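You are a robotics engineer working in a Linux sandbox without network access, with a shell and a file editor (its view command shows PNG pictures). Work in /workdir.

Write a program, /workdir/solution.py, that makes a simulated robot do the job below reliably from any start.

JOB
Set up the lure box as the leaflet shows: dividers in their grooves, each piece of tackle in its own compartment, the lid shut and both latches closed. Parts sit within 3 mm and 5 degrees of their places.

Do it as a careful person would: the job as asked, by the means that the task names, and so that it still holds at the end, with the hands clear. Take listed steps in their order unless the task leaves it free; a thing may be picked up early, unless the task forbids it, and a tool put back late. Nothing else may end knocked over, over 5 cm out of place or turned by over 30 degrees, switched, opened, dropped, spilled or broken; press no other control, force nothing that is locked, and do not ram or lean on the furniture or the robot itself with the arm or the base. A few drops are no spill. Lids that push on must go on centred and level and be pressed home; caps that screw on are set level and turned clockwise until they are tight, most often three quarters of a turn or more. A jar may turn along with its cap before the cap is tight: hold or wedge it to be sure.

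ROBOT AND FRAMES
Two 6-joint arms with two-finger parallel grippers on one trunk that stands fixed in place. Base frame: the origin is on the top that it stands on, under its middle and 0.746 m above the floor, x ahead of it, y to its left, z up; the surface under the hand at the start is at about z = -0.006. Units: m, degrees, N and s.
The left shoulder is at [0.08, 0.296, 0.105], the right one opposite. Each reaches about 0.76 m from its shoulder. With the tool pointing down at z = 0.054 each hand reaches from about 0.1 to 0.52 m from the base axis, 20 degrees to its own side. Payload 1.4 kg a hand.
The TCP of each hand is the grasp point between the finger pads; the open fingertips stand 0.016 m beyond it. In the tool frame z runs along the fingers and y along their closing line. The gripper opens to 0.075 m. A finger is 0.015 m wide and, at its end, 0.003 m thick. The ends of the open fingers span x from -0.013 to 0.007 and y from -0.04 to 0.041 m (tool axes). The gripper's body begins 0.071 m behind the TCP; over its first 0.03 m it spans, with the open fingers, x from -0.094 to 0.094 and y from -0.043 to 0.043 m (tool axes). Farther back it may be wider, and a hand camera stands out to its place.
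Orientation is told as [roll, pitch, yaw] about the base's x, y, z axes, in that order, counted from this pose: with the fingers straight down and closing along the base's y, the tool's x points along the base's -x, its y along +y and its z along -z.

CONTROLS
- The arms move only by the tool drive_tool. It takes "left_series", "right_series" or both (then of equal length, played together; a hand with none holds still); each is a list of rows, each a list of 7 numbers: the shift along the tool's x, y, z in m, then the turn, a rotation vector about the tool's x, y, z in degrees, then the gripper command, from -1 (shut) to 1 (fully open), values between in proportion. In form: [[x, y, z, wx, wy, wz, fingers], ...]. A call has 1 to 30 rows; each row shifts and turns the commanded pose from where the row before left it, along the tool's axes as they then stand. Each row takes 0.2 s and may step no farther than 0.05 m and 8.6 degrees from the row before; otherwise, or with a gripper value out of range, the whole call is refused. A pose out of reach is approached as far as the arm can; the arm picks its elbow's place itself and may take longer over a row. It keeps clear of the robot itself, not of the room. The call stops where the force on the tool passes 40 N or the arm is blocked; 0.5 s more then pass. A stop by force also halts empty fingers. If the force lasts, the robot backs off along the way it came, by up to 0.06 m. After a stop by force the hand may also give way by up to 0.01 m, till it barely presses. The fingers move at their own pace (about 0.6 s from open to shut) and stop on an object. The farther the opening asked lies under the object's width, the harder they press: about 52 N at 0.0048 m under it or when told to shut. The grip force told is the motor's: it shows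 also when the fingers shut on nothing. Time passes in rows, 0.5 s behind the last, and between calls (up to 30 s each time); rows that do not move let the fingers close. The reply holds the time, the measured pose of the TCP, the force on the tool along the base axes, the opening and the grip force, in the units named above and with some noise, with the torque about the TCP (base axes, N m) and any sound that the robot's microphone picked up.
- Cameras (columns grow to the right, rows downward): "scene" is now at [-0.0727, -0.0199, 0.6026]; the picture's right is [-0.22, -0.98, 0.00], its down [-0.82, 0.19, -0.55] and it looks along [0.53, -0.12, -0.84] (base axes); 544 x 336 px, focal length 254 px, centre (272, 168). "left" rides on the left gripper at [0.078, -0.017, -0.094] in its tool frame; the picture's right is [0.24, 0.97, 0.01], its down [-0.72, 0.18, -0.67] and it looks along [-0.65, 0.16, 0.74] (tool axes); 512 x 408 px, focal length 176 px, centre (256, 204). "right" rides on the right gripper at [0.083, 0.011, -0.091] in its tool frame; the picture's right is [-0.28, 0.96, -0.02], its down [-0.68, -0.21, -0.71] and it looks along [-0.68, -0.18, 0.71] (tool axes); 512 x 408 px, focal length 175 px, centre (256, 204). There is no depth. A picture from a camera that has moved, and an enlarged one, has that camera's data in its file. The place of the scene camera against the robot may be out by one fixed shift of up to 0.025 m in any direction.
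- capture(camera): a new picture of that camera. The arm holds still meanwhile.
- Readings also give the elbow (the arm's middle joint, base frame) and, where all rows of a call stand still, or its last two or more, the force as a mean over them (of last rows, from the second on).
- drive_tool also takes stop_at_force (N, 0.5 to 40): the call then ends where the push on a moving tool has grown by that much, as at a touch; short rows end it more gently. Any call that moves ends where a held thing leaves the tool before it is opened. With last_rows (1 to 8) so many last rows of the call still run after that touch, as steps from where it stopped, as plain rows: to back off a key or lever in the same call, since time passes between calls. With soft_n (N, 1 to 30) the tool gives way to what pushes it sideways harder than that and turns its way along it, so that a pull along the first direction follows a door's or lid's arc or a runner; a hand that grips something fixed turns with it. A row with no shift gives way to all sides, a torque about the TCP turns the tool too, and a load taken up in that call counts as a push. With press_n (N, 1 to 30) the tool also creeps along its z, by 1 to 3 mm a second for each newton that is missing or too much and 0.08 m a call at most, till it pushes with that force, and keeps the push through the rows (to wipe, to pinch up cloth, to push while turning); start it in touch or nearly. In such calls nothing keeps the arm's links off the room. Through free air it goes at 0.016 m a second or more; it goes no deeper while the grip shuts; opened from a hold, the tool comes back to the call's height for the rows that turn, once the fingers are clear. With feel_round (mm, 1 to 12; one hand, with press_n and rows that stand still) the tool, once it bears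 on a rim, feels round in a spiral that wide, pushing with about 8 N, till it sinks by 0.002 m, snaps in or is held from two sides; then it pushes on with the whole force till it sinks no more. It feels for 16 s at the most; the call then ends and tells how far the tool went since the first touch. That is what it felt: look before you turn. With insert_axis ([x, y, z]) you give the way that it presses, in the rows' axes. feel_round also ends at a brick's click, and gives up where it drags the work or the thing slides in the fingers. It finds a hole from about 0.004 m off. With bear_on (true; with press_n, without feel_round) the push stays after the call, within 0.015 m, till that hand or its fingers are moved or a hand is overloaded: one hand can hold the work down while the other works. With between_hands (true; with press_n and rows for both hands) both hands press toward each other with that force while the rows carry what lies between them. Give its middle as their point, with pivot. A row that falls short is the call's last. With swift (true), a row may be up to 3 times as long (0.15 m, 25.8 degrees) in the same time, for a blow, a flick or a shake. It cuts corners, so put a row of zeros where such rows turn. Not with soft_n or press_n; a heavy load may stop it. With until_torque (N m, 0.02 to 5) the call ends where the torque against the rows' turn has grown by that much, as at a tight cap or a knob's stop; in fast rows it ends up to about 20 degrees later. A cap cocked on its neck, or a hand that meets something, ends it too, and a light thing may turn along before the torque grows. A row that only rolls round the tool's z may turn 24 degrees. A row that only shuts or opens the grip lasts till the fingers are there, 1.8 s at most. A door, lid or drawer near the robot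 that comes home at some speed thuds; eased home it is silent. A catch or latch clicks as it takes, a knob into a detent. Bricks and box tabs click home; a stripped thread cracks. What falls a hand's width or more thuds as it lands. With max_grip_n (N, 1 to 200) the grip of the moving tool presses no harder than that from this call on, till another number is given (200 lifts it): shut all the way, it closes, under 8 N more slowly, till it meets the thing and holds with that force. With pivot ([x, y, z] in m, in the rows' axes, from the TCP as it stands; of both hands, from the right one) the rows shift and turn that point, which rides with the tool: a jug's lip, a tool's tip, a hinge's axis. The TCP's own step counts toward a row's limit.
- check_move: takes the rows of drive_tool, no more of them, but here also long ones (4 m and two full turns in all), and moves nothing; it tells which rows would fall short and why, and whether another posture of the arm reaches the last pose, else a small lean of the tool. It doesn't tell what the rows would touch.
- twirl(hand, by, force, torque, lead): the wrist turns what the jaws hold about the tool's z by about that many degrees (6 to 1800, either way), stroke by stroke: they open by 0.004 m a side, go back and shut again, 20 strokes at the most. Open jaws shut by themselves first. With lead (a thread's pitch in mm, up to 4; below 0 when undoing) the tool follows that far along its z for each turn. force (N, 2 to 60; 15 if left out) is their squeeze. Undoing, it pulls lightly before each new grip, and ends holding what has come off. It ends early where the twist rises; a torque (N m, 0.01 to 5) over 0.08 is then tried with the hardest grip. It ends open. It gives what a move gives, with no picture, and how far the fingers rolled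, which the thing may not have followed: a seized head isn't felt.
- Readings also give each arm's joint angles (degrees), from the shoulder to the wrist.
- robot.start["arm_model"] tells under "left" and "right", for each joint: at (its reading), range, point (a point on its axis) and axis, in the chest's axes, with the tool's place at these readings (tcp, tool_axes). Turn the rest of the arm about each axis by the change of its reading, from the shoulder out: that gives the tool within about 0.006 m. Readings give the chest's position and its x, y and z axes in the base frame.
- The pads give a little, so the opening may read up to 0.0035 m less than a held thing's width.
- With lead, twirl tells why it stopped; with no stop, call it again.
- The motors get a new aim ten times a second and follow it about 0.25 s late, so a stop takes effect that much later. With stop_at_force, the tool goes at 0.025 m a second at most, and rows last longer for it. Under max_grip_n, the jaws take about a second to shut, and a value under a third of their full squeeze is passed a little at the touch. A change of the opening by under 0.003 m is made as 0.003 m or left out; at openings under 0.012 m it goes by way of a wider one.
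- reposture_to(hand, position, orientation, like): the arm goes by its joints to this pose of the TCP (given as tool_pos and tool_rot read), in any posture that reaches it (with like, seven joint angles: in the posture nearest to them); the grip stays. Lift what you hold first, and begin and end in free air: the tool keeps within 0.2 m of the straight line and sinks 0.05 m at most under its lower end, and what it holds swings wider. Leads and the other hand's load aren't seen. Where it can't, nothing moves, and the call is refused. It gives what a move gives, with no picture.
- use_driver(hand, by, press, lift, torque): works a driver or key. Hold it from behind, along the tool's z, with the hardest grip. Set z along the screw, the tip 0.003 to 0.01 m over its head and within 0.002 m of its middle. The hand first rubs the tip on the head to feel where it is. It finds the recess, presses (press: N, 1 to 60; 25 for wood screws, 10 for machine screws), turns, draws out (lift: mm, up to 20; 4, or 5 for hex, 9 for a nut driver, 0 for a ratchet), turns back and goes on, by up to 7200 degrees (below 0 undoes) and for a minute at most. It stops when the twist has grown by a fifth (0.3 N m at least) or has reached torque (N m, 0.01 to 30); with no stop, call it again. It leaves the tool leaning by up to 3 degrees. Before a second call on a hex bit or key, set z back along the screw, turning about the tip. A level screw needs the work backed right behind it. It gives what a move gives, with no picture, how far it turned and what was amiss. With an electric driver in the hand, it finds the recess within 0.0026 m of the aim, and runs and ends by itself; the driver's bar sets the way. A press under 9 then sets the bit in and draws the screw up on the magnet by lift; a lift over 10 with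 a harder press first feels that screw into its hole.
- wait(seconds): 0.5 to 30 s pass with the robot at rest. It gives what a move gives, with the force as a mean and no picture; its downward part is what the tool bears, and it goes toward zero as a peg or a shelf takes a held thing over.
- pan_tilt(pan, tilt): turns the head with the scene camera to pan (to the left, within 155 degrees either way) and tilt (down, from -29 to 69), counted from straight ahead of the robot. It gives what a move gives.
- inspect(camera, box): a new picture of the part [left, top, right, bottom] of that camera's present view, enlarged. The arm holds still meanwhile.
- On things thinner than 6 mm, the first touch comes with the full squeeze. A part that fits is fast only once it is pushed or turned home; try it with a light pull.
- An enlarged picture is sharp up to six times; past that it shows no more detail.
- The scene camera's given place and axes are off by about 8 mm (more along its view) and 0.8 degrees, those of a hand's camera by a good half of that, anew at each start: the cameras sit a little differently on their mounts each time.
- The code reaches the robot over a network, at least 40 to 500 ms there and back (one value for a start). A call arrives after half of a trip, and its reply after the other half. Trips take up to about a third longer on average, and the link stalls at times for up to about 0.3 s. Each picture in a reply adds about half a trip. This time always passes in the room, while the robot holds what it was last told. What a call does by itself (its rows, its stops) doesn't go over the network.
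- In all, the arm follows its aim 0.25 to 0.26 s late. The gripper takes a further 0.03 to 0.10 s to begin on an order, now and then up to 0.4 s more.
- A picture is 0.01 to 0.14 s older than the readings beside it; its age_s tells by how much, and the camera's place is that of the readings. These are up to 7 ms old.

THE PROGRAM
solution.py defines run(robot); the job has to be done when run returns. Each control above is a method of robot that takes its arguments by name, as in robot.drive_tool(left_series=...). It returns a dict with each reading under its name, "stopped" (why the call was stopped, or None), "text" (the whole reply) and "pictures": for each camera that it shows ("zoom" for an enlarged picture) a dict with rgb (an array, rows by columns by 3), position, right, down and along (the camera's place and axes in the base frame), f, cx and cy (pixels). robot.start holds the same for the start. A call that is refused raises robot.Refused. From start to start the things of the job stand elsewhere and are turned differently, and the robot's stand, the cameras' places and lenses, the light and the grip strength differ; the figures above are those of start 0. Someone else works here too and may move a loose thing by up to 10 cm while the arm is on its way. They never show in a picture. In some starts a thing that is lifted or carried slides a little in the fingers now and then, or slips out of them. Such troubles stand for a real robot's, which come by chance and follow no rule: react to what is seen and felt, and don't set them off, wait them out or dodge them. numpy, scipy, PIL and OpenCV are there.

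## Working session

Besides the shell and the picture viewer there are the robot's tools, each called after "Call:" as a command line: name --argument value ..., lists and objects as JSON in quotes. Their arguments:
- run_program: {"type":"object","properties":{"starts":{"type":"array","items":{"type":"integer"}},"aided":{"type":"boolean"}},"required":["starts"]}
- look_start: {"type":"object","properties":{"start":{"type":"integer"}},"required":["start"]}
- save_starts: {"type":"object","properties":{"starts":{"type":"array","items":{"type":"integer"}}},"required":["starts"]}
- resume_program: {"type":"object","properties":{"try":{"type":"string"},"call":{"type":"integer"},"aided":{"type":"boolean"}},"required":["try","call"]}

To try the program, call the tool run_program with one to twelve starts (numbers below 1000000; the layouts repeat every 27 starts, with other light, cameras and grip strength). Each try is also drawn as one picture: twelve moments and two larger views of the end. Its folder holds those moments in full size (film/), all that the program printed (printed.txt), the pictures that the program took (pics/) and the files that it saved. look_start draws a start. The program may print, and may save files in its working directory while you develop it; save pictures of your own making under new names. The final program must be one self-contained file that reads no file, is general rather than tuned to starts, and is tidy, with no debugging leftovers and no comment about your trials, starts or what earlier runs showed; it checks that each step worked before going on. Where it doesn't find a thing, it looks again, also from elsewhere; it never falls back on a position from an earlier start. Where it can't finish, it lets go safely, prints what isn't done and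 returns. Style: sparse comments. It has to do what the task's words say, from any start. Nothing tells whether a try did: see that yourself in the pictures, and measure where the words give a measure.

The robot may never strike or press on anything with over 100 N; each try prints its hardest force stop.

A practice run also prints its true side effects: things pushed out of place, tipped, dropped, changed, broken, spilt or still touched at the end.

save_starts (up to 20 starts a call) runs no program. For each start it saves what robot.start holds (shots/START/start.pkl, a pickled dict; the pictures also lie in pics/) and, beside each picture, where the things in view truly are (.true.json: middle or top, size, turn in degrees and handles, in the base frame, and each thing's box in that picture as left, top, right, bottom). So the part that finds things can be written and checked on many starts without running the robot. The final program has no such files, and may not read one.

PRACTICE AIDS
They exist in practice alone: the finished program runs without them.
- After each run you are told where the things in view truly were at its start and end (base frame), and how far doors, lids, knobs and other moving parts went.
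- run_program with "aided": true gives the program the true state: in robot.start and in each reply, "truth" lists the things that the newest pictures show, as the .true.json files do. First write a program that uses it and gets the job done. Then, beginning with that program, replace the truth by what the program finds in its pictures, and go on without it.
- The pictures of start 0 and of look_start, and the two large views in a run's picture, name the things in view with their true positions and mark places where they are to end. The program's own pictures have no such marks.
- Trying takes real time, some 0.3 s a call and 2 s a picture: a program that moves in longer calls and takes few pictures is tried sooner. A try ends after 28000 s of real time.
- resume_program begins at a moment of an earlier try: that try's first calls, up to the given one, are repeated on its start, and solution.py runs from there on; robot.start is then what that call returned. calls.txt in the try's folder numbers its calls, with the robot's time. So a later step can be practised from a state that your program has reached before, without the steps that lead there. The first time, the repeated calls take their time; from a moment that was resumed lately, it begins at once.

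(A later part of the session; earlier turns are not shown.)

View /tmp/a.png

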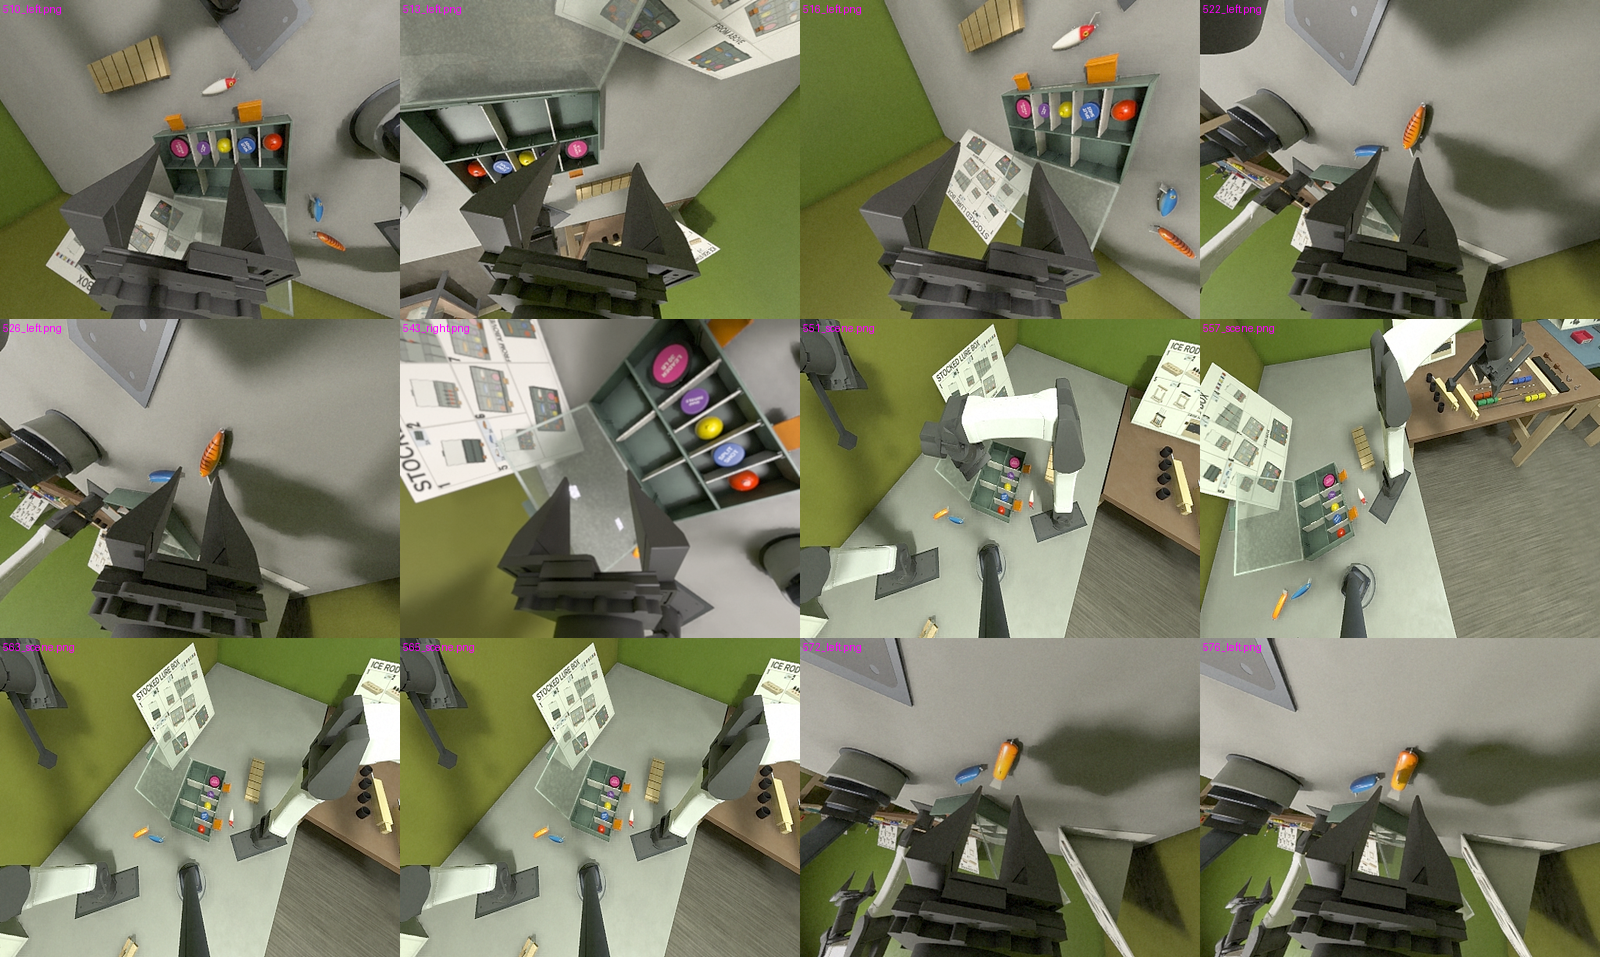

